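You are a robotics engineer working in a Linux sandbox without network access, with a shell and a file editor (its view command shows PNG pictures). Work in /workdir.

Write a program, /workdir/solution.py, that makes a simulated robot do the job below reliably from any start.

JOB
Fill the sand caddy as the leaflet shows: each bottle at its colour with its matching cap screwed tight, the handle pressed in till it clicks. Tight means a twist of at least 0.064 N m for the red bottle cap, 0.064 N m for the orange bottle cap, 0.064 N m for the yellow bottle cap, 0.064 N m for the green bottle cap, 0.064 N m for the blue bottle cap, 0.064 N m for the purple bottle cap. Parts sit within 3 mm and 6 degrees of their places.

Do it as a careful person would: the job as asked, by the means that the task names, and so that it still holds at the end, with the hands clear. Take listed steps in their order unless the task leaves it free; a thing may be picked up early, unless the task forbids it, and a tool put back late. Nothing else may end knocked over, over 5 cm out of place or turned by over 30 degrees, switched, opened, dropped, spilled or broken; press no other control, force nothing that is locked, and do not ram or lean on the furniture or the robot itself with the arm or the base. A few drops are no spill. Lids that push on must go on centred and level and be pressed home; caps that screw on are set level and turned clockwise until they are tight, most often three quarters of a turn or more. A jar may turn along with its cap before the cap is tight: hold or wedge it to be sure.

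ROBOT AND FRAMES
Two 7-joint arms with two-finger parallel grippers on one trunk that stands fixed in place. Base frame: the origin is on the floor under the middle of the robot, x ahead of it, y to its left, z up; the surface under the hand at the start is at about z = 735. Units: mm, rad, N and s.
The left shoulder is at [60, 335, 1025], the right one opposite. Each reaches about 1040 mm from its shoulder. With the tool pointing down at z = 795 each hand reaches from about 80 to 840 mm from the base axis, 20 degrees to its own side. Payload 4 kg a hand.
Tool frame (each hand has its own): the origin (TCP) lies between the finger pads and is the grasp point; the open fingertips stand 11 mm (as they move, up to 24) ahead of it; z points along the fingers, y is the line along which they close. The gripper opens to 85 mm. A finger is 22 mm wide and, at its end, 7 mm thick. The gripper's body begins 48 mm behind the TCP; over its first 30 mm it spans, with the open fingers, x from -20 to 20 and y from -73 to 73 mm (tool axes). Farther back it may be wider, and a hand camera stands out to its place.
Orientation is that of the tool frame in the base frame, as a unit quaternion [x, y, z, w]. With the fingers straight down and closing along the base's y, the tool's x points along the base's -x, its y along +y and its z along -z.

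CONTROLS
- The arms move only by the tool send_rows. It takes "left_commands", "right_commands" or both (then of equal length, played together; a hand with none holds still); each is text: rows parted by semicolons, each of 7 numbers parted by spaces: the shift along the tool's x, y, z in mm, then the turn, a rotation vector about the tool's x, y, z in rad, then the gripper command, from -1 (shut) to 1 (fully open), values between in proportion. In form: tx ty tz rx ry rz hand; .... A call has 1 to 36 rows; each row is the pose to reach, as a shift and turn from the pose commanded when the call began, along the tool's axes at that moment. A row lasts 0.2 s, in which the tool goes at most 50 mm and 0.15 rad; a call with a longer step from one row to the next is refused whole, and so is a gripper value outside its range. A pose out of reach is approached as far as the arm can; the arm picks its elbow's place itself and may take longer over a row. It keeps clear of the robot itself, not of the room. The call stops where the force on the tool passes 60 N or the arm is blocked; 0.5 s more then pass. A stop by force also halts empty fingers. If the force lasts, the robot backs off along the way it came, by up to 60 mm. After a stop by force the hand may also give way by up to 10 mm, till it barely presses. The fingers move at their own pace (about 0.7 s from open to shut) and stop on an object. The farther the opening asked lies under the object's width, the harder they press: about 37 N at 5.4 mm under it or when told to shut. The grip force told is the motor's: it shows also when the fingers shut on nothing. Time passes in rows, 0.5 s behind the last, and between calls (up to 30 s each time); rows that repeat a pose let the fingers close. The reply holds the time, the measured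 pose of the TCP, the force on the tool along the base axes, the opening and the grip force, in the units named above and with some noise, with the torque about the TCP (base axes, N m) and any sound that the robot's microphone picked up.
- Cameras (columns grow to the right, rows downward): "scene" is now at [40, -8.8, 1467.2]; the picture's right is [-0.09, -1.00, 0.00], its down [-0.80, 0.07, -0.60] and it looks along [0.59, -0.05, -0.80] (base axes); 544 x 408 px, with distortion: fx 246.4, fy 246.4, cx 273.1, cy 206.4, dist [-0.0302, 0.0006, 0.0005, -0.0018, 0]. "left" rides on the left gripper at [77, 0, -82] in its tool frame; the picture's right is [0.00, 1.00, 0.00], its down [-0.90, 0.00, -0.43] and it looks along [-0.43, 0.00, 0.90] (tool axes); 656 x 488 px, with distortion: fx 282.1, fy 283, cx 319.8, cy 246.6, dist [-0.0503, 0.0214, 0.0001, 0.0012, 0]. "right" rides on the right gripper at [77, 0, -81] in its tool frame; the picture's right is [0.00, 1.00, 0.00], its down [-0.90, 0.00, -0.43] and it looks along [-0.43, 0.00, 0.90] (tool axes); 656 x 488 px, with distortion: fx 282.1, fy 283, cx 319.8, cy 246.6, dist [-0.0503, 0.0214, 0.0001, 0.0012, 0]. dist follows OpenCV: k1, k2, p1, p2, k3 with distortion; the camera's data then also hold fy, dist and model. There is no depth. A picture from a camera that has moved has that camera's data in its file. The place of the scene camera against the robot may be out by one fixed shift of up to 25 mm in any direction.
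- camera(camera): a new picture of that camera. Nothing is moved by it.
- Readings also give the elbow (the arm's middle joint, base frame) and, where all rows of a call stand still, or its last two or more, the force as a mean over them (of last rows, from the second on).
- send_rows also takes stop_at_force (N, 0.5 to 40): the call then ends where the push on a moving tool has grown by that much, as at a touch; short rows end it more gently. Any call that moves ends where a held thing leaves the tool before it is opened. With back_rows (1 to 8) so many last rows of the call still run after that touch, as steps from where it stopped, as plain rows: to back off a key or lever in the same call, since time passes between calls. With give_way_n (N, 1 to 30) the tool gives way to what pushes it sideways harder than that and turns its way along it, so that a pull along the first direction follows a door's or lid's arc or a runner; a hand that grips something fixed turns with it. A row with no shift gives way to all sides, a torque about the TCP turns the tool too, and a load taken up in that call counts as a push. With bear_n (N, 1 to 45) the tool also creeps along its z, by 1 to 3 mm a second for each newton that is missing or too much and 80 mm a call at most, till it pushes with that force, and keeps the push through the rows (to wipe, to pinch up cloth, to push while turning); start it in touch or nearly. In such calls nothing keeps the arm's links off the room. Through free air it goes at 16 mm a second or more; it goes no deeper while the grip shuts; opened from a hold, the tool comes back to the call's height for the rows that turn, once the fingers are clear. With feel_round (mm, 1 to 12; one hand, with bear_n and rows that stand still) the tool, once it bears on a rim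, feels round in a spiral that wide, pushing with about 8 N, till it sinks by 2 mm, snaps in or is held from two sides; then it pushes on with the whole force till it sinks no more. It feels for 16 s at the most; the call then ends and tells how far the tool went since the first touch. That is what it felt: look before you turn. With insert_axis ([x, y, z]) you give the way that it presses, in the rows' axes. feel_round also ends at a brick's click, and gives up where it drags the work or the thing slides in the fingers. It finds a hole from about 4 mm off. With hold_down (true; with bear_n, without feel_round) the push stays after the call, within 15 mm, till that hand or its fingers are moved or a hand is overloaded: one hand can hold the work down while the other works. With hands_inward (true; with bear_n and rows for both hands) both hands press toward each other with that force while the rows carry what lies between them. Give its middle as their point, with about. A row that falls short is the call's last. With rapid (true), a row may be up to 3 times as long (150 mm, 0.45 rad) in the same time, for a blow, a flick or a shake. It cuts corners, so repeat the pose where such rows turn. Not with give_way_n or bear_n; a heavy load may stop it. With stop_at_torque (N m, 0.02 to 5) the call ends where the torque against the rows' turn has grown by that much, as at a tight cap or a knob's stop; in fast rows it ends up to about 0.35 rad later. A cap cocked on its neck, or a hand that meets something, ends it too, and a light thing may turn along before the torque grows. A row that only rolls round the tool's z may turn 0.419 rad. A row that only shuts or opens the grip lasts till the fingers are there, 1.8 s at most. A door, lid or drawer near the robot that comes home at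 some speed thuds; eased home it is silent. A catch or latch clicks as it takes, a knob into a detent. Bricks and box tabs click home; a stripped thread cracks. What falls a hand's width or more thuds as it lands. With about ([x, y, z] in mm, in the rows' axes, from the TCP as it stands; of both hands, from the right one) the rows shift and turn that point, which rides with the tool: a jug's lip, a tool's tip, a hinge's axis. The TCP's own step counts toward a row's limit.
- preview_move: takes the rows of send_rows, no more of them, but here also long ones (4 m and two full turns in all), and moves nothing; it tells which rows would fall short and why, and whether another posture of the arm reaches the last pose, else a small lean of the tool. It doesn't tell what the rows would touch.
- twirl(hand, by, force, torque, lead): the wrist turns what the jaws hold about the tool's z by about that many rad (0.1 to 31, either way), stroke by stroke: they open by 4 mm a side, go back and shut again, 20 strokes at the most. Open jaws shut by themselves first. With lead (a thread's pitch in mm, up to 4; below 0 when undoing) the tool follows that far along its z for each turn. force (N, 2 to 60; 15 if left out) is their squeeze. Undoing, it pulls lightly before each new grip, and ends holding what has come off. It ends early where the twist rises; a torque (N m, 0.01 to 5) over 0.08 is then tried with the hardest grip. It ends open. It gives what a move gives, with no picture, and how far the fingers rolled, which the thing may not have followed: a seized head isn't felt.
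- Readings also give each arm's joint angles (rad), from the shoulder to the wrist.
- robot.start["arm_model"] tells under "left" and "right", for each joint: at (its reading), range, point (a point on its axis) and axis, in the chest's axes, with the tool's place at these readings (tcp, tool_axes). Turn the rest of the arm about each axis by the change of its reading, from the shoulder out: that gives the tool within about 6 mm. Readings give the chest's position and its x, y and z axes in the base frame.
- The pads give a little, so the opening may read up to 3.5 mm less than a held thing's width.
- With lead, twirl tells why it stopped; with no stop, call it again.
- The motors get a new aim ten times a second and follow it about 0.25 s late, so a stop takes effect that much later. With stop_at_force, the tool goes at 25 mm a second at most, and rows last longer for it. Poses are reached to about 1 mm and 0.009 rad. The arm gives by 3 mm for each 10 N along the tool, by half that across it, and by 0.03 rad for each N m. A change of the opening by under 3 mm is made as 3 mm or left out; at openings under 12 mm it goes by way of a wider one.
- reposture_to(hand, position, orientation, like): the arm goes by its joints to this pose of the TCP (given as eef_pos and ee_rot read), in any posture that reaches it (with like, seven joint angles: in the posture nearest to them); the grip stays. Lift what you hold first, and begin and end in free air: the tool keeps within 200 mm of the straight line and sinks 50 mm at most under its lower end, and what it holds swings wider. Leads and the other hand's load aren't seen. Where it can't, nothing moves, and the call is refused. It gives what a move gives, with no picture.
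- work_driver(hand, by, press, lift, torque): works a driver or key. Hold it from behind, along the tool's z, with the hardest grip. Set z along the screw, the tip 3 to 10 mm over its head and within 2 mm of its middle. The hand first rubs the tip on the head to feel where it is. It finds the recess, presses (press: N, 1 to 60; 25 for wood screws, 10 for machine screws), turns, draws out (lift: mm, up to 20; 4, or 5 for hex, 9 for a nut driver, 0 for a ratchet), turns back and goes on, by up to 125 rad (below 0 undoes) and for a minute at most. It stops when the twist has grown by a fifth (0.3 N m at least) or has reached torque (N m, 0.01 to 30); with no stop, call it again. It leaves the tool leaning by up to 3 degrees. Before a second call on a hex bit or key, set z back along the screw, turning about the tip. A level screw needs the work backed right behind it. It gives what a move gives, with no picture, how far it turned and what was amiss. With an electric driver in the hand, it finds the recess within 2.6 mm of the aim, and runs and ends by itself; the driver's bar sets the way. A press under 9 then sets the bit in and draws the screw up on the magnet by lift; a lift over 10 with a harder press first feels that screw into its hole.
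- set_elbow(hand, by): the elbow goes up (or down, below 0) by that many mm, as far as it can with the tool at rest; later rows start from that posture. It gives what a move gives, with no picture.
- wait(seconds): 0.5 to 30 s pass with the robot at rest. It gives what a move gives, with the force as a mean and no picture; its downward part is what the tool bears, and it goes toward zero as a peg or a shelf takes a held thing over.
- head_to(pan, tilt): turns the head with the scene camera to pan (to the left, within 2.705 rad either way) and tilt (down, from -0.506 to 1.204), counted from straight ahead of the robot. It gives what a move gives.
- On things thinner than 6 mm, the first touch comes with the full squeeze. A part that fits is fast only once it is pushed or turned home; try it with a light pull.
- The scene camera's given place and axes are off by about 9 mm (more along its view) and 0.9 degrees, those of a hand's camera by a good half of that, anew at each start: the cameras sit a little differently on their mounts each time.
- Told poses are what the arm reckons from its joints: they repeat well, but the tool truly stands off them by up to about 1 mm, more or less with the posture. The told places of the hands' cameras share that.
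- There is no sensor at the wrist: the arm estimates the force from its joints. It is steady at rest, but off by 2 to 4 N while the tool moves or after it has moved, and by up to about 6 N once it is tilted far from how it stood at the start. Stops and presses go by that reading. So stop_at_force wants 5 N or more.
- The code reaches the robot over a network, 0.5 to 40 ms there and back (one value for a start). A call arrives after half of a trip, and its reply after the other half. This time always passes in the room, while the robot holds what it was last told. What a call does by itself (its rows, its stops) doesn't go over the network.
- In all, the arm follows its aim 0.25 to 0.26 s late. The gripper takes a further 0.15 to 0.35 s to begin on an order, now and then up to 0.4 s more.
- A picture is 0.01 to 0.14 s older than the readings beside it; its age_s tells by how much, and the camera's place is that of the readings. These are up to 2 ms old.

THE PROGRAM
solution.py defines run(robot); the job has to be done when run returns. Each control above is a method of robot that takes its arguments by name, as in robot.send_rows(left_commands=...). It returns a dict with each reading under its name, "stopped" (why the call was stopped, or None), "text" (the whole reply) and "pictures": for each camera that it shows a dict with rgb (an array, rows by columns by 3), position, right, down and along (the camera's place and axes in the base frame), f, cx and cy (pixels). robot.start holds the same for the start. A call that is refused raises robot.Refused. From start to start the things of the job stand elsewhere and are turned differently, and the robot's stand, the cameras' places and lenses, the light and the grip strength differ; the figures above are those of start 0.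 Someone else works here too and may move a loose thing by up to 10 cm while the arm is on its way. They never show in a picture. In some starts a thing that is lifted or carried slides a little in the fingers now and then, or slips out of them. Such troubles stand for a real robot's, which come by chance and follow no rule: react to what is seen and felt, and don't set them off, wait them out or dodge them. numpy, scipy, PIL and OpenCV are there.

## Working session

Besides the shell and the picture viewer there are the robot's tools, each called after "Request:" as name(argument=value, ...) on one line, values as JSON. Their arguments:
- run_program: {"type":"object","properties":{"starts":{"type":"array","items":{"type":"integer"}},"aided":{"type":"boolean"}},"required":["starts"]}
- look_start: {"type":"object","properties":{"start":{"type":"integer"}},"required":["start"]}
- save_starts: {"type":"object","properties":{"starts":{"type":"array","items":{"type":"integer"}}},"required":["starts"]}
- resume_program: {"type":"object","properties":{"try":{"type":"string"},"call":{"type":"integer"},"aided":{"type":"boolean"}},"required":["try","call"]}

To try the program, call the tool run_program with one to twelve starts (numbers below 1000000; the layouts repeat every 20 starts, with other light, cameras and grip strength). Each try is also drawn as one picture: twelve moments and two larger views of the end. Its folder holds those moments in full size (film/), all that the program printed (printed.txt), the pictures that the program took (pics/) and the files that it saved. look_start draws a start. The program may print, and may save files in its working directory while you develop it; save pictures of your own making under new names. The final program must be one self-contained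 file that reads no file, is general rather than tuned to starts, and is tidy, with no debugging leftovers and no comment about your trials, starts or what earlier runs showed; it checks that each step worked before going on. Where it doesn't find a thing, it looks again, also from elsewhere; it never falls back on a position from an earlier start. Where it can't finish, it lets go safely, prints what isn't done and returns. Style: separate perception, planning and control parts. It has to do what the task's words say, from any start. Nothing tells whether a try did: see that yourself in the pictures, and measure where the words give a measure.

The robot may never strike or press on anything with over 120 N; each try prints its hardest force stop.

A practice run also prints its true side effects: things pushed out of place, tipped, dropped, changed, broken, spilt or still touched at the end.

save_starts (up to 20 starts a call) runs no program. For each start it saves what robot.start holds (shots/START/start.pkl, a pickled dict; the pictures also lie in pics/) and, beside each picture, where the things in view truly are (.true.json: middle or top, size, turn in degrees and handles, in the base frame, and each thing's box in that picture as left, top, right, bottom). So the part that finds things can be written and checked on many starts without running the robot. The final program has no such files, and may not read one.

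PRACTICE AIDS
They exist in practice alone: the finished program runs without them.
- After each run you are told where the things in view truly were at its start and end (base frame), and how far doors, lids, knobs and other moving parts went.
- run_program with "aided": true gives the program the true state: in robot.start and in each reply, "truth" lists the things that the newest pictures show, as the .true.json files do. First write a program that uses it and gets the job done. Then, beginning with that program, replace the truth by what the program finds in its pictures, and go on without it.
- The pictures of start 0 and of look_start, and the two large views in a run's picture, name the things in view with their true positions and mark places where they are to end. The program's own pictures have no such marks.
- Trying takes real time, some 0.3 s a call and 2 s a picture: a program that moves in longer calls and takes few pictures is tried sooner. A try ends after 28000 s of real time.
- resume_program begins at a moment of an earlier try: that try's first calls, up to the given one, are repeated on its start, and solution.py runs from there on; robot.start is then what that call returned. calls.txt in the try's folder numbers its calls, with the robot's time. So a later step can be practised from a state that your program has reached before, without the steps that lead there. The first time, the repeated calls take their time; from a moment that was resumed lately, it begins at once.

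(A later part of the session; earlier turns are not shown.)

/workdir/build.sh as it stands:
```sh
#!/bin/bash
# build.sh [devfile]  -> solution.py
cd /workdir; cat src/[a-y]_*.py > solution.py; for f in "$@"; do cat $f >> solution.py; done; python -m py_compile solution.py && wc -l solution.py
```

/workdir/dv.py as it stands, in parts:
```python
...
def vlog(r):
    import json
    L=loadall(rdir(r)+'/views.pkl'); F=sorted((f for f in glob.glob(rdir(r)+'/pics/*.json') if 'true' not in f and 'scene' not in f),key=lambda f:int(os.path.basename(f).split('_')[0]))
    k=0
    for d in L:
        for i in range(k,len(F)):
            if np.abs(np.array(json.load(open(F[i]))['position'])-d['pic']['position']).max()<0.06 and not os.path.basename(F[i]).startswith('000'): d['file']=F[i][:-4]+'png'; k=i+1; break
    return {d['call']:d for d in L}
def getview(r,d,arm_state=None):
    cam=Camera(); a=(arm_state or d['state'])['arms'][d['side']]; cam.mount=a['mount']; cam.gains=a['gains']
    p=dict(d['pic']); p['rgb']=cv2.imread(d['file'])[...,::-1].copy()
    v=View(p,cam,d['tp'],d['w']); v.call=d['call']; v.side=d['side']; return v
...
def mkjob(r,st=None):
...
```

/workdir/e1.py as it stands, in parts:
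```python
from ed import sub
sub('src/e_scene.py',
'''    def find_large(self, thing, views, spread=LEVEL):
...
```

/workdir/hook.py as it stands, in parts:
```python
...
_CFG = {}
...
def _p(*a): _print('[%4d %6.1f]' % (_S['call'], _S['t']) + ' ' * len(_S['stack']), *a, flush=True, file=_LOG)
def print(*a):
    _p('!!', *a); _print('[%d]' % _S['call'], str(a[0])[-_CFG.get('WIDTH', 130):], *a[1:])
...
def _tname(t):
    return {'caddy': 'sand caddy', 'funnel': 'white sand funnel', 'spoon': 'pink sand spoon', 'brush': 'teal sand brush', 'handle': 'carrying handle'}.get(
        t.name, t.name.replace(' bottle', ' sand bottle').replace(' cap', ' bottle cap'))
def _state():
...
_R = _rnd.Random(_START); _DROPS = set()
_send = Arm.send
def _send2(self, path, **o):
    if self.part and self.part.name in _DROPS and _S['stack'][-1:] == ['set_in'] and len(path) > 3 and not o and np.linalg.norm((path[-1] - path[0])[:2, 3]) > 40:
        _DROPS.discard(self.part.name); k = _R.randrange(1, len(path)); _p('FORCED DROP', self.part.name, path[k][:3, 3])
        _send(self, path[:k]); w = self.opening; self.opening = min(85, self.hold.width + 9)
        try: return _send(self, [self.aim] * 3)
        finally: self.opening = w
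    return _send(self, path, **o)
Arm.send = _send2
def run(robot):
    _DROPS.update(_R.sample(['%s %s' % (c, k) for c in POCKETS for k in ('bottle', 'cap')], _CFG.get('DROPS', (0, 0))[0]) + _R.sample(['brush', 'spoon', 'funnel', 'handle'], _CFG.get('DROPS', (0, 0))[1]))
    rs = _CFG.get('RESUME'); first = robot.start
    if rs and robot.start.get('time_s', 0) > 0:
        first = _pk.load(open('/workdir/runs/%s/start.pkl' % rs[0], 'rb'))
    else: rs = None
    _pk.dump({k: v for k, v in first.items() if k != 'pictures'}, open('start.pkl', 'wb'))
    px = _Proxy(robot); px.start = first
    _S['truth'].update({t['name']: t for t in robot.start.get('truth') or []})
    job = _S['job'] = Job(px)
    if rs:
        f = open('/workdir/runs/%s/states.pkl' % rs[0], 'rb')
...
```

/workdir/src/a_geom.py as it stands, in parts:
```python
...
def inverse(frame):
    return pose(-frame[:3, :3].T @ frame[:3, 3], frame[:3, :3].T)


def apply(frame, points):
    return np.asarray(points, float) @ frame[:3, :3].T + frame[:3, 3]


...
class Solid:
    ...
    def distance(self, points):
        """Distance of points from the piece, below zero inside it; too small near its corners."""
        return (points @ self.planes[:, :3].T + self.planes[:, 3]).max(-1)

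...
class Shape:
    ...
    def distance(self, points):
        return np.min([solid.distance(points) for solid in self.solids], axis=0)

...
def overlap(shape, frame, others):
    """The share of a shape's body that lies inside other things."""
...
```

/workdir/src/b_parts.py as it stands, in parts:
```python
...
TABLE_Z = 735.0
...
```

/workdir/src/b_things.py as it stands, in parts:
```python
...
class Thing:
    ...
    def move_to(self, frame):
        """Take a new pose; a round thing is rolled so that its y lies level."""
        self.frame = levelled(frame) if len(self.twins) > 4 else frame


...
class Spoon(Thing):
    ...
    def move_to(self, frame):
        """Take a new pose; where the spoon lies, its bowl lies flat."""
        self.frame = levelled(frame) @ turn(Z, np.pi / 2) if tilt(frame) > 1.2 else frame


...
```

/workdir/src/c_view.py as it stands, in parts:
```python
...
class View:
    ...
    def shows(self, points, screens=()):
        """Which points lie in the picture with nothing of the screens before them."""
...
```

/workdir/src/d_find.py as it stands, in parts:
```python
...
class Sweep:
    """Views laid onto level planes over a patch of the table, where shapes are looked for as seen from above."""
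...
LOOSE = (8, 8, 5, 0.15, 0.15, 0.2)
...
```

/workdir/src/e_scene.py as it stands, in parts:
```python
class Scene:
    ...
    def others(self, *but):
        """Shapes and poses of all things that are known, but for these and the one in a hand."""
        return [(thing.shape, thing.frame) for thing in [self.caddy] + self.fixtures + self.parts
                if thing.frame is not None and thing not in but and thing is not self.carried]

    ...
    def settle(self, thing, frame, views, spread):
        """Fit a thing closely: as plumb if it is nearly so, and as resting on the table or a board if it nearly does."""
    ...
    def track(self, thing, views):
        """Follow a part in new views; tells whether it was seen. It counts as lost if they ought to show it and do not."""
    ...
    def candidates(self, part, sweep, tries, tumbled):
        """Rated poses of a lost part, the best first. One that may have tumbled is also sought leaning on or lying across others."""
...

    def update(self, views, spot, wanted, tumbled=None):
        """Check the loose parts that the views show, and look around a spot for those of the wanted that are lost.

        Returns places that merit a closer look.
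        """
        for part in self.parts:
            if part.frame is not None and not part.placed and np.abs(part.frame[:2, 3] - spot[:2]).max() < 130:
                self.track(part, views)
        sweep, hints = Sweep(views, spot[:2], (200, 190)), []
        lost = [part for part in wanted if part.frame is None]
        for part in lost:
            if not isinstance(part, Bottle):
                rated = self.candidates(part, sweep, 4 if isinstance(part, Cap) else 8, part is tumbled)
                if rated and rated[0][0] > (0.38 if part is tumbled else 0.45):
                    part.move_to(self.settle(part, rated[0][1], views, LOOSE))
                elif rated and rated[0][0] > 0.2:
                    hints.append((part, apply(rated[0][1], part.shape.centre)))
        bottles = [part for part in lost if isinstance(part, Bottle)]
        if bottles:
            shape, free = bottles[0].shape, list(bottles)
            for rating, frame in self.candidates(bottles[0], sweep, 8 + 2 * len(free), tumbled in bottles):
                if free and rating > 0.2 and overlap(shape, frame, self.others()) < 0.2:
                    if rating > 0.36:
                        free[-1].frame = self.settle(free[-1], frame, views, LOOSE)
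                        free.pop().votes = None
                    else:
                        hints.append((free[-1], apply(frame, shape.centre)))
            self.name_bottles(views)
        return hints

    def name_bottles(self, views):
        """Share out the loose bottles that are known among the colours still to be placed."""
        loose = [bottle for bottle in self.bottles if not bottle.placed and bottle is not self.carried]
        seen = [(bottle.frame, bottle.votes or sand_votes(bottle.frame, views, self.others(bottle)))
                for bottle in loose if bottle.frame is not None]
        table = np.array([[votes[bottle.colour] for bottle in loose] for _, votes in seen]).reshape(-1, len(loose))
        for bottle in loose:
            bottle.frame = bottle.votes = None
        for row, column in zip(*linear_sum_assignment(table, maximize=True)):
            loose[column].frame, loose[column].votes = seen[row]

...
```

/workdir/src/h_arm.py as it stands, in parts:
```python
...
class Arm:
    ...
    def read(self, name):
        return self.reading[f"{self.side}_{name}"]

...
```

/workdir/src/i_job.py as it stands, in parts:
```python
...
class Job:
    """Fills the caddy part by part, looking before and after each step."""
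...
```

View /workdir/o.png

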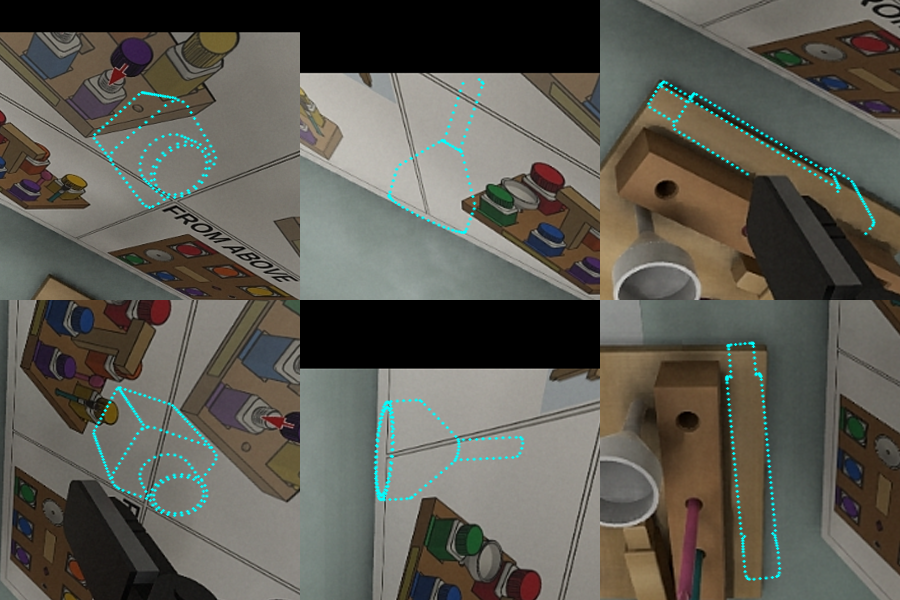

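```bash
cd /workdir; python - <<'E'
s=open('src/e_scene.py').read()
a=s.index('    def update(self, views, spot, wanted, tumbled=None):'); b=s.index('    def name_bottles(')
s=s[:a]+'''    def plausible(self, part, frame, views):
        """Whether a part can be at a pose: not in the table, a board or another of its kind, and mostly in plain view."""
        core = apply(frame, part.shape.core)
        sunk = core[:, 2] < TABLE_Z
        for board in (self.parts_board, self.bottle_board):
            if board.frame is not None:
                sunk |= board.shape.solids[0].distance(apply(inverse(board.frame), core)) < 0
        kin = [(shape, place) for shape, place in self.others() if shape is part.shape]
        return (sunk.mean() < 0.06 and overlap(part.shape, frame, kin) < 0.2 and
                any(view.shows(core, self.others()).mean() > 0.45 for view in views))

    def seek(self, lost, sweep, tumbled):
        """Look for lost parts of one shape in a sweep; returns places that merit a closer look, each with its part."""
        first, free, hints = lost[0], list(lost), []
        tries = 4 if isinstance(first, Cap) else 6 + 2 * len(lost)
        least = 0.37 if tumbled or isinstance(first, Bottle) else 0.45
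        for rating, frame in self.candidates(first, sweep, tries, tumbled):
            if free and rating > 0.2:
                frame = self.settle(free[-1], frame, sweep.views, LOOSE)
                if not self.plausible(free[-1], frame, sweep.views):
                    continue
                if rating > least:
                    free.pop().move_to(frame)
                else:
                    hints += [(part, apply(frame, part.shape.centre)) for part in free]
        return hints

    def update(self, views, spot, wanted, tumbled=None):
        """Check the loose parts that the views show, and look around a spot for those of the wanted that are lost.

        tumbled is the one that may lie any way round. Returns places that merit a closer look, each with its part.
        """
        for part in self.parts:
            if part.frame is not None and not part.placed and np.abs(part.frame[:2, 3] - spot[:2]).max() < 130:
                self.track(part, views)
        sweep, hints = Sweep(views, spot[:2], (200, 190)), []
        bottles = [part for part in wanted if part.frame is None and part in self.bottles]
        for part in wanted:
            if part.frame is None and part not in self.bottles:
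                hints += self.seek([part], sweep, part is tumbled)
        if bottles:
            for bottle in bottles:
                bottle.votes = None
            hints += self.seek(bottles, sweep, tumbled in bottles)
            self.name_bottles(views)
        return hints

'''+s[b:]
s=s.replace("6 + 2 * len(lost)","8 + 2 * len(lost)")
open('src/e_scene.py','w').write(s)
h=open('hook.py').read()
h=h.replace('''Arm.send = _send2
''','''Arm.send = _send2
_line_up = Job.line_up
def _line_up2(self, arm, twin):
    home = _line_up(self, arm, twin)
    if _CFG.get('LATE') and arm.part.name in _DROPS and (_R.random() < 0.4 or arm.aim[2, 3] - home[2, 3] < arm.part.depth + 10):
        _DROPS.discard(arm.part.name); _p('FORCED DROP', arm.part.name, 'from', arm.aim[2, 3] - home[2, 3])
        w = arm.opening; arm.opening = min(85, arm.hold.width + 9)
        try: _send(arm, [arm.aim] * 3)
        finally: arm.opening = w
    return home
Job.line_up = _line_up2
''').replace("    if self.part and self.part.name in _DROPS and","    if not _CFG.get('LATE') and self.part and self.part.name in _DROPS and")
open('hook.py','w').write(h)
E
cat > q2.py <<'E'
exec(open('dv.py').read())
import sys
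# regression: first two surveys of each run must find all parts
for d in sorted(glob.glob('runs/017_*')+glob.glob('runs/021_*'))[int(sys.argv[1])::2]:
    r=os.path.basename(d); L=vlog(r); ks=[k for k in L if L[k]['stack'][-1]=='survey'][:10]
    j=mkjob(r,L[ks[0]]['state']); s=j.scene
    if s.bottle_board.frame is None: continue
    s.update([getview(r,L[k]) for k in ks[:5]],s.parts_board.frame[:3,3],s.parts[6:]); s.update([getview(r,L[k]) for k in ks[5:]],s.bottle_board.frame[:3,3],s.bottles)
    T=L[ks[-1]]['truth']; bad=[]
    for p in s.parts:
        tn={'funnel': 'white sand funnel', 'spoon': 'pink sand spoon', 'brush': 'teal sand brush', 'handle': 'carrying handle'}.get(p.name, p.name.replace(' bottle', ' sand bottle').replace(' cap', ' bottle cap'))
        if p.frame is None: bad.append(p.name+' lost')
        elif tn in T and np.linalg.norm(apply(p.frame,p.shape.centre)-T[tn]['centre'])>3.5: bad.append(p.name+' %.0f'%np.linalg.norm(apply(p.frame,p.shape.centre)-T[tn]['centre']))
    print(r[-3:],bad,end='; ',flush=True)
E
export OMP_NUM_THREADS=1; (timeout 570 python q2.py 0 & timeout 570 python q2.py 1; wait); printf "DROPS=(4,3)\nLATE=True\n" > cfg.py; ./build.sh hook.py
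```

```text
t82 []; t81 []; t83 []; t86 []; t93 []; t91 []; t94 []; t95 []; t97 ['funnel lost']; t98 []; t99 []; 142 []; 141 []; 149 []; 147 []; 153 []; 150 []; 156 []; 155 []; 158 ['green cap 4', 'brush lost', 'spoon lost']; 2350 solution.py
```

Request:
run_program(starts=[160,163,165,169,172,177], aided=true)

```text
start 160: the program ran to its end; ended at 1361 s after 581 calls; force stops 0; side effects: none; picture: runs/022_start160/film.png
truly, at the start (base frame, mm): sand caddy middle [532.0, -5.0, 749.0], turned -3.0 degrees; red sand bottle middle [650.0, 264.0, 782.0], turned 33.0 degrees; orange sand bottle middle [517.0, 173.0, 782.0], turned -90.0 degrees; yellow sand bottle middle [572.0, 273.0, 782.0], turned -28.0 degrees; green sand bottle middle [696.0, 188.0, 782.0], turned -5.0 degrees; blue sand bottle middle [504.0, 284.0, 782.0], turned 14.0 degrees; purple sand bottle middle [595.0, 173.0, 782.0], turned -90.0 degrees; white sand funnel middle [641.0, -202.0, 776.0], turned 167.0 degrees; pink sand spoon middle [670.0, -250.0, 797.0], turned -90.0 degrees; teal sand brush middle [670.0, -290.0, 799.0], turned -90.0 degrees; red bottle cap middle [516.0, -247.0, 753.0], turned -86.0 degrees; orange bottle cap middle [581.0, -336.0, 753.0], turned -90.0 degrees; yellow bottle cap middle [536.0, -183.0, 753.0], turned -48.0 degrees; green bottle cap middle [483.0, -192.0, 753.0], turned 83.0 degrees; blue bottle cap middle [515.0, -336.0, 753.0], turned -90.0 degrees; purple bottle cap middle [581.0, -289.0, 753.0], turned 119.0 degrees
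truly, at the end (base frame, mm): sand caddy middle [532.0, -4.0, 749.0], turned -3.0 degrees; red sand bottle middle [468.0, 51.0, 780.0], turned -2.0 degrees; orange sand bottle middle [534.0, 47.0, 780.0], turned -93.0 degrees; yellow sand bottle middle [601.0, 44.0, 780.0], turned -3.0 degrees; green sand bottle middle [463.0, -53.0, 780.0], turned -2.0 degrees; blue sand bottle middle [529.0, -56.0, 780.0], turned -3.0 degrees; purple sand bottle middle [595.0, -59.0, 780.0], turned -93.0 degrees; white sand funnel middle [466.0, 0.0, 773.0], turned -153.0 degrees; pink sand spoon middle [584.0, -7.0, 791.0], turned 176.0 degrees; teal sand brush middle [618.0, -9.0, 793.0], turned -123.0 degrees; red bottle cap middle [468.0, 51.0, 812.0], turned -62.0 degrees; orange bottle cap middle [534.0, 47.0, 812.0], turned 12.0 degrees; yellow bottle cap middle [601.0, 44.0, 812.0], turned -22.0 degrees; green bottle cap middle [463.0, -53.0, 812.0], turned 82.0 degrees; blue bottle cap middle [529.0, -56.0, 812.0], turned -63.0 degrees; purple bottle cap middle [595.0, -59.0, 812.0], turned 147.0 degrees
[128] Trying to put in the red cap: the red cap left the right hand.
[199] Trying to put in the yellow cap: the yellow cap left the right hand.
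[247] Trying to put in the green bottle: the green bottle left the left hand.
[291] Trying to put in the blue bottle: the blue bottle left the left hand.
[439] Trying to put in the spoon: the spoon left the right hand.
[480] Trying to put in the funnel: the funnel left the right hand.
[535] Trying to put in the handle: the handle left the left hand.
[581] The caddy is filled.

start 163: the program ran to its end; ended at 1413 s after 601 calls; force stops 0; side effects: none; picture: runs/022_start163/film.png
truly, at the start (base frame, mm): sand caddy middle [646.0, -117.0, 749.0], turned 89.0 degrees; red sand bottle middle [791.0, 181.0, 782.0], turned 121.0 degrees; orange sand bottle middle [646.0, 82.0, 782.0], turned -83.0 degrees; yellow sand bottle middle [694.0, 178.0, 782.0], turned -87.0 degrees; green sand bottle middle [784.0, 101.0, 782.0], turned -31.0 degrees; blue sand bottle middle [586.0, 158.0, 782.0], turned -60.0 degrees; purple sand bottle middle [694.0, 72.0, 782.0], turned -84.0 degrees; white sand funnel middle [738.0, -300.0, 776.0], turned 72.0 degrees; pink sand spoon middle [770.0, -350.0, 797.0], turned -90.0 degrees; teal sand brush middle [770.0, -390.0, 799.0], turned -90.0 degrees; red bottle cap middle [615.0, -370.0, 753.0], turned -90.0 degrees; orange bottle cap middle [682.0, -419.0, 753.0], turned -93.0 degrees; yellow bottle cap middle [678.0, -282.0, 753.0], turned 89.0 degrees; green bottle cap middle [587.0, -313.0, 753.0], turned -67.0 degrees; blue bottle cap middle [617.0, -424.0, 753.0], turned 138.0 degrees; purple bottle cap middle [681.0, -370.0, 753.0], turned -90.0 degrees
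truly, at the end (base frame, mm): sand caddy middle [486.0, -78.0, 749.0], turned 71.0 degrees; red sand bottle middle [416.0, -124.0, 780.0], turned 72.0 degrees; orange sand bottle middle [436.0, -61.0, 780.0], turned -109.0 degrees; yellow sand bottle middle [457.0, 1.0, 780.0], turned -107.0 degrees; green sand bottle middle [514.0, -157.0, 780.0], turned -19.0 degrees; blue sand bottle middle [535.0, -94.0, 780.0], turned -108.0 degrees; purple sand bottle middle [556.0, -32.0, 780.0], turned -108.0 degrees; white sand funnel middle [466.0, -141.0, 773.0], turned 84.0 degrees; pink sand spoon middle [503.0, -28.0, 791.0], turned -110.0 degrees; teal sand brush middle [514.0, 3.0, 793.0], turned 34.0 degrees; red bottle cap middle [416.0, -124.0, 812.0], turned -18.0 degrees; orange bottle cap middle [436.0, -61.0, 812.0], turned 8.0 degrees; yellow bottle cap middle [457.0, 1.0, 812.0], turned 131.0 degrees; green bottle cap middle [514.0, -157.0, 812.0], turned -51.0 degrees; blue bottle cap middle [535.0, -94.0, 812.0], turned -179.0 degrees; purple bottle cap middle [556.0, -32.0, 812.0], turned -63.0 degrees
[124] Trying to put in the orange bottle: the orange bottle left the left hand.
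[268] Trying to put in the blue bottle: the blue bottle left the left hand.
[328] Trying to put in the green cap: the green cap left the right hand.
[350] Trying to put in the green cap: the right arm did not get there: it fell short.
[356] Trying to put in the green cap: the right arm did not get there: it fell short.
[360] Trying to put in the green cap: the right arm did not get there: it fell short.
[387] Trying to put in the blue cap: the blue cap left the right hand.
[453] Trying to put in the brush: the brush left the right hand.
[495] Trying to put in the spoon: the spoon left the right hand.
[553] Trying to put in the handle: the handle left the right hand.
[601] The caddy is filled.

start 165: the program ran to its end; ended at 1184 s after 531 calls; force stops 2, the hardest at 81 N; side effects: caddy purple cap is still touched; picture: runs/022_start165/film.png
truly, at the start (base frame, mm): sand caddy middle [600.0, 31.0, 749.0], turned -99.0 degrees; red sand bottle middle [712.0, 330.0, 782.0], turned -156.0 degrees; orange sand bottle middle [551.0, 243.0, 782.0], turned -18.0 degrees; yellow sand bottle middle [652.0, 346.0, 782.0], turned 92.0 degrees; green sand bottle middle [755.0, 248.0, 782.0], turned -171.0 degrees; blue sand bottle middle [576.0, 401.0, 752.0], turned -9.0 degrees; purple sand bottle middle [665.0, 194.0, 782.0], turned 45.0 degrees; white sand funnel middle [720.0, -145.0, 779.0], turned -90.0 degrees; pink sand spoon middle [720.0, -200.0, 797.0], turned -90.0 degrees; teal sand brush middle [720.0, -240.0, 799.0], turned -90.0 degrees; red bottle cap middle [565.0, -220.0, 753.0], turned -90.0 degrees; orange bottle cap middle [631.0, -286.0, 753.0], turned -90.0 degrees; yellow bottle cap middle [637.0, -136.0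, 753.0], turned 13.0 degrees; green bottle cap middle [551.0, -150.0, 753.0], turned 147.0 degrees; blue bottle cap middle [565.0, -286.0, 753.0], turned -90.0 degrees; purple bottle cap middle [667.0, -203.0, 753.0], turned 23.0 degrees
truly, at the end (base frame, mm): sand caddy middle [518.0, 33.0, 749.0], turned -102.0 degrees; red sand bottle middle [582.0, 86.0, 780.0], turned 168.0 degrees; orange sand bottle middle [569.0, 22.0, 780.0], turned -11.0 degrees; yellow sand bottle middle [555.0, -43.0, 780.0], turned 79.0 degrees; green sand bottle middle [481.0, 107.0, 780.0], turned 169.0 degrees; blue sand bottle middle [467.0, 43.0, 780.0], turned -103.0 degrees; purple sand bottle middle [424.0, -117.0, 773.0], turned 88.0 degrees; white sand funnel middle [720.0, -145.0, 779.0], turned -90.0 degrees; red bottle cap middle [582.0, 86.0, 812.0], turned 47.0 degrees; orange bottle cap middle [569.0, 22.0, 812.0], turned -100.0 degrees; yellow bottle cap middle [555.0, -43.0, 812.0], turned 31.0 degrees; green bottle cap middle [481.0, 107.0, 812.0], turned -178.0 degrees; blue bottle cap middle [467.0, 43.0, 812.0], turned -43.0 degrees; purple bottle cap middle [424.0, -117.0, 811.0], turned 51.0 degrees; carrying handle middle [720.0, -292.0, 813.0], turned -90.0 degrees; cap board middle [645.0, -220.0, 752.0], turned -90.0 degrees
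[109] Trying to put in the red bottle: the red bottle left the left hand.
[185] Trying to put in the red cap: the red cap left the right hand.
[228] Trying to put in the red cap: the red cap left the left hand.
[320] Trying to put in the green bottle: the green bottle left the left hand.
[465] Trying to put in the purple cap: the purple cap left the right hand.
[487] Trying to put in the purple cap: the right arm did not get there: it fell short.
[491] Trying to put in the purple cap: the right arm did not get there: it fell short.
[495] Trying to put in the purple cap: the right arm did not get there: it fell short.
[499] Trying to put in the purple cap: the right arm did not get there: it fell short.
[503] Trying to put in the purple cap: the right arm did not get there: it fell short.
[507] Trying to put in the purple cap: the right arm did not get there: it fell short.
[511] Trying to put in the purple cap: the right arm did not get there: it fell short.
[515] Trying to put in the purple cap: the right arm did not get there: it fell short.
[519] Trying to put in the purple cap: the right arm did not get there: it fell short.
[523] Trying to put in the purple cap: the right arm did not get there: it fell short.
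[527] Trying to put in the purple cap: the right arm did not get there: it fell short.
[530] the force on the tool passed its limit at 60 N (the readings are from after the stop); the commanded pose is now the measured one.
[531] the force on the tool passed its limit at 81 N (the readings are from after the stop); the commanded pose is now the measured one.
[531] Gave up: could not lay down what is held.
[531] Not done: purple cap, brush, spoon, funnel, handle.

start 169: the program ran to its end; ended at 1444 s after 621 calls; force stops 0; side effects: none; picture: runs/022_start169/film.png
truly, at the start (base frame, mm): sand caddy middle [611.0, 38.0, 749.0], turned -160.0 degrees; red sand bottle middle [670.0, 333.0, 782.0], turned -32.0 degrees; orange sand bottle middle [485.0, 257.0, 782.0], turned 73.0 degrees; yellow sand bottle middle [589.0, 347.0, 782.0], turned 92.0 degrees; green sand bottle middle [669.0, 247.0, 782.0], turned 176.0 degrees; blue sand bottle middle [493.0, 349.0, 782.0], turned -1.0 degrees; purple sand bottle middle [582.0, 230.0, 782.0], turned -95.0 degrees; white sand funnel middle [625.0, -146.0, 776.0], turned -65.0 degrees; pink sand spoon middle [670.0, -200.0, 797.0], turned -90.0 degrees; teal sand brush middle [670.0, -240.0, 799.0], turned -90.0 degrees; red bottle cap middle [515.0, -220.0, 753.0], turned -90.0 degrees; orange bottle cap middle [605.0, -290.0, 753.0], turned -135.0 degrees; yellow bottle cap middle [625.0, -205.0, 753.0], turned -10.0 degrees; green bottle cap middle [515.0, -144.0, 753.0], turned -44.0 degrees; blue bottle cap middle [551.0, -303.0, 753.0], turned -163.0 degrees; purple bottle cap middle [581.0, -220.0, 753.0], turned -90.0 degrees
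truly, at the end (base frame, mm): sand caddy middle [531.0, 18.0, 749.0], turned -160.0 degrees; red sand bottle middle [611.0, -8.0, 780.0], turned -69.0 degrees; orange sand bottle middle [549.0, -31.0, 780.0], turned 22.0 degrees; yellow sand bottle middle [487.0, -54.0, 780.0], turned 22.0 degrees; green sand bottle middle [575.0, 90.0, 780.0], turned 113.0 degrees; blue sand bottle middle [513.0, 67.0, 780.0], turned -69.0 degrees; purple sand bottle middle [451.0, 44.0, 780.0], turned -159.0 degrees; white sand funnel middle [594.0, 41.0, 773.0], turned 8.0 degrees; pink sand spoon middle [483.0, 0.0, 791.0], turned -160.0 degrees; teal sand brush middle [451.0, -12.0, 793.0], turned -157.0 degrees; red bottle cap middle [611.0, -8.0, 812.0], turned -68.0 degrees; orange bottle cap middle [549.0, -31.0, 812.0], turned -144.0 degrees; yellow bottle cap middle [487.0, -54.0, 812.0], turned -108.0 degrees; green bottle cap middle [575.0, 90.0, 812.0], turned -17.0 degrees; blue bottle cap middle [513.0, 67.0, 812.0], turned -8.0 degrees; purple bottle cap middle [451.0, 44.0, 812.0], turned -69.0 degrees
[126] Trying to put in the orange bottle: the orange bottle left the left hand.
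[170] Trying to put in the yellow bottle: the yellow bottle left the left hand.
[297] Trying to put in the blue bottle: the blue bottle left the left hand.
[347] Trying to put in the green cap: the green cap was not where it had been.
[391] Trying to put in the blue cap: the blue cap left the right hand.
[465] Trying to put in the brush: the brush left the right hand.
[509] Trying to put in the spoon: the spoon left the right hand.
[555] Trying to put in the funnel: the funnel left the right hand.
[621] The caddy is filled.

start 172: the program ran to its end; ended at 706 s after 388 calls; force stops 2, the hardest at 66 N; side effects: caddy yellow is still touched; caddy yellow cap is still touched; picture: runs/022_start172/film.png
truly, at the start (base frame, mm): sand caddy middle [584.0, -20.0, 749.0], turned 114.0 degrees; red sand bottle middle [676.0, 263.0, 782.0], turned -90.0 degrees; orange sand bottle middle [500.0, 202.0, 782.0], turned 145.0 degrees; yellow sand bottle middle [598.0, 263.0, 782.0], turned -90.0 degrees; green sand bottle middle [676.0, 202.0, 782.0], turned 118.0 degrees; blue sand bottle middle [538.0, 286.0, 782.0], turned 35.0 degrees; purple sand bottle middle [570.0, 208.0, 782.0], turned -67.0 degrees; white sand funnel middle [670.0, -195.0, 779.0], turned -90.0 degrees; pink sand spoon middle [670.0, -250.0, 797.0], turned -90.0 degrees; teal sand brush middle [670.0, -290.0, 799.0], turned -90.0 degrees; red bottle cap middle [522.0, -251.0, 753.0], turned -68.0 degrees; orange bottle cap middle [619.0, -330.0, 753.0], turned -83.0 degrees; yellow bottle cap middle [599.0, -214.0, 753.0], turned 116.0 degrees; green bottle cap middle [514.0, -190.0, 753.0], turned 32.0 degrees; blue bottle cap middle [515.0, -336.0,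 753.0], turned -90.0 degrees; purple bottle cap middle [623.0, -276.0, 753.0], turned -101.0 degrees
truly, at the end (base frame, mm): sand caddy middle [524.0, -17.0, 749.0], turned 113.0 degrees; red sand bottle middle [502.0, -98.0, 780.0], turned -65.0 degrees; orange sand bottle middle [476.0, -38.0, 780.0], turned 113.0 degrees; yellow sand bottle middle [428.0, 117.0, 773.0], turned -147.0 degrees; blue sand bottle middle [538.0, 286.0, 782.0], turned 35.0 degrees; purple sand bottle middle [570.0, 208.0, 782.0], turned -67.0 degrees; white sand funnel middle [670.0, -195.0, 779.0], turned -90.0 degrees; pink sand spoon middle [670.0, -250.0, 797.0], turned -90.0 degrees; teal sand brush middle [670.0, -290.0, 799.0], turned -90.0 degrees; red bottle cap middle [502.0, -98.0, 812.0], turned -59.0 degrees; orange bottle cap middle [476.0, -38.0, 812.0], turned -72.0 degrees; yellow bottle cap middle [428.0, 117.0, 811.0], turned 150.0 degrees; green bottle cap middle [514.0, -190.0, 753.0], turned 32.0 degrees; blue bottle cap middle [515.0, -336.0, 753.0], turned -90.0 degrees; purple bottle cap middle [623.0, -276.0, 753.0], turned -101.0 degrees; carrying handle middle [696.0, -384.0, 745.0], turned 103.0 degrees
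[68] Trying to draw the caddy near: the fingers did not get a hold on the caddy.
[76] Trying to draw the caddy near: the caddy was not where it had been.
[154] Trying to put in the yellow bottle: the yellow bottle left the left hand.
[219] Trying to put in the orange cap: the orange cap left the right hand.
[243] Trying to put in the orange cap: the right arm did not get there: it fell short.
[249] Trying to put in the orange cap: the right arm did not get there: it fell short.
[259] Trying to put in the orange cap: the right arm did not get there: it fell short.
[266] Trying to put in the orange cap: the right arm did not get there: it fell short.
[272] Trying to put in the orange cap: the right arm did not get there: it fell short.
[278] Trying to put in the orange cap: the right arm did not get there: it fell short.
[284] Trying to put in the orange cap: the right arm did not get there: it fell short.
[290] Trying to put in the orange cap: the right arm did not get there: it fell short.
[318] Trying to put in the yellow cap: the yellow cap left the right hand.
[342] Trying to put in the yellow cap: the left arm did not get there: it fell short.
[348] Trying to put in the yellow cap: the left arm did not get there: it fell short.
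[352] Trying to put in the yellow cap: the left arm did not get there: it fell short.
[356] Trying to put in the yellow cap: the left arm did not get there: it fell short.
[360] Trying to put in the yellow cap: the left arm did not get there: it fell short.
[364] Trying to put in the yellow cap: the left arm did not get there: it fell short.
[368] Trying to put in the yellow cap: the left arm did not get there: it fell short.
[372] Trying to put in the yellow cap: the left arm did not get there: it fell short.
[376] Trying to put in the yellow cap: the left arm did not get there: it fell short.
[380] Trying to put in the yellow cap: the left arm did not get there: it fell short.
[384] Trying to put in the yellow cap: the left arm did not get there: it fell short.
[387] the force on the tool passed its limit at 66 N (the readings are from after the stop); the commanded pose is now the measured one.
[388] the force on the tool passed its limit at 66 N (the readings are from after the stop); the commanded pose is now the measured one.
[388] Gave up: could not lay down what is held.
[388] Not done: yellow cap, green bottle, blue bottle, purple bottle, green cap, blue cap, purple cap, brush, spoon, funnel, handle.

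start 177: the program ran to its end; ended at 1703 s after 710 calls; force stops 0; side effects: none; picture: runs/022_start177/film.png
truly, at the start (base frame, mm): sand caddy middle [640.0, 17.0, 749.0], turned -89.0 degrees; red sand bottle middle [692.0, 347.0, 782.0], turned 42.0 degrees; orange sand bottle middle [579.0, 200.0, 782.0], turned 132.0 degrees; yellow sand bottle middle [662.0, 288.0, 782.0], turned -1.0 degrees; green sand bottle middle [703.0, 204.0, 782.0], turned -111.0 degrees; blue sand bottle middle [607.0, 324.0, 782.0], turned 44.0 degrees; purple sand bottle middle [646.0, 196.0, 782.0], turned -88.0 degrees; white sand funnel middle [774.0, -151.0, 752.0], turned -80.0 degrees; pink sand spoon middle [720.0, -200.0, 797.0], turned -90.0 degrees; teal sand brush middle [720.0, -240.0, 799.0], turned -90.0 degrees; red bottle cap middle [537.0, -203.0, 753.0], turned -153.0 degrees; orange bottle cap middle [659.0, -301.0, 753.0], turned -89.0 degrees; yellow bottle cap middle [631.0, -154.0, 753.0], turned -90.0 degrees; green bottle cap middle [572.0, -123.0, 753.0], turned -18.0 degrees; blue bottle cap middle [565.0, -286.0, 753.0], turned -90.0 degrees; purple bottle cap middle [631.0, -220.0, 753.0], turned -90.0 degrees
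truly, at the end (base frame, mm): sand caddy middle [519.0, 19.0, 749.0], turned -91.0 degrees; red sand bottle middle [572.0, 84.0, 780.0], turned 0.0 degrees; orange sand bottle middle [572.0, 19.0, 780.0], turned -180.0 degrees; yellow sand bottle middle [570.0, -48.0, 780.0], turned -1.0 degrees; green sand bottle middle [468.0, 86.0, 780.0], turned -91.0 degrees; blue sand bottle middle [467.0, 19.0, 780.0], turned 0.0 degrees; purple sand bottle middle [467.0, -47.0, 780.0], turned -89.0 degrees; white sand funnel middle [521.0, 84.0, 773.0], turned -47.0 degrees; pink sand spoon middle [519.0, -33.0, 791.0], turned -92.0 degrees; teal sand brush middle [519.0, -67.0, 793.0], turned 148.0 degrees; red bottle cap middle [572.0, 84.0, 812.0], turned -137.0 degrees; orange bottle cap middle [572.0, 19.0, 812.0], turned -15.0 degrees; yellow bottle cap middle [570.0, -48.0, 812.0], turned -76.0 degrees; green bottle cap middle [468.0, 86.0, 812.0], turned -19.0 degrees; blue bottle cap middle [467.0, 19.0, 812.0], turned -45.0 degrees; purple bottle cap middle [467.0, -47.0, 812.0], turned -74.0 degrees
[183] Trying to put in the orange cap: the orange cap left the right hand.
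[255] Trying to put in the green bottle: the green bottle left the left hand.
[333] Trying to put in the green cap: the green cap left the right hand.
[402] Trying to put in the purple cap: the purple cap left the right hand.
[447] Trying to put in the brush: the brush left the right hand.
[467] Trying to put in the brush: the brush left the right hand.
[491] Trying to put in the brush: the fingers missed the brush.
[579] Trying to put in the spoon: the spoon left the right hand.
[666] Trying to put in the handle: the handle left the right hand.
[710] The caddy is filled.
```

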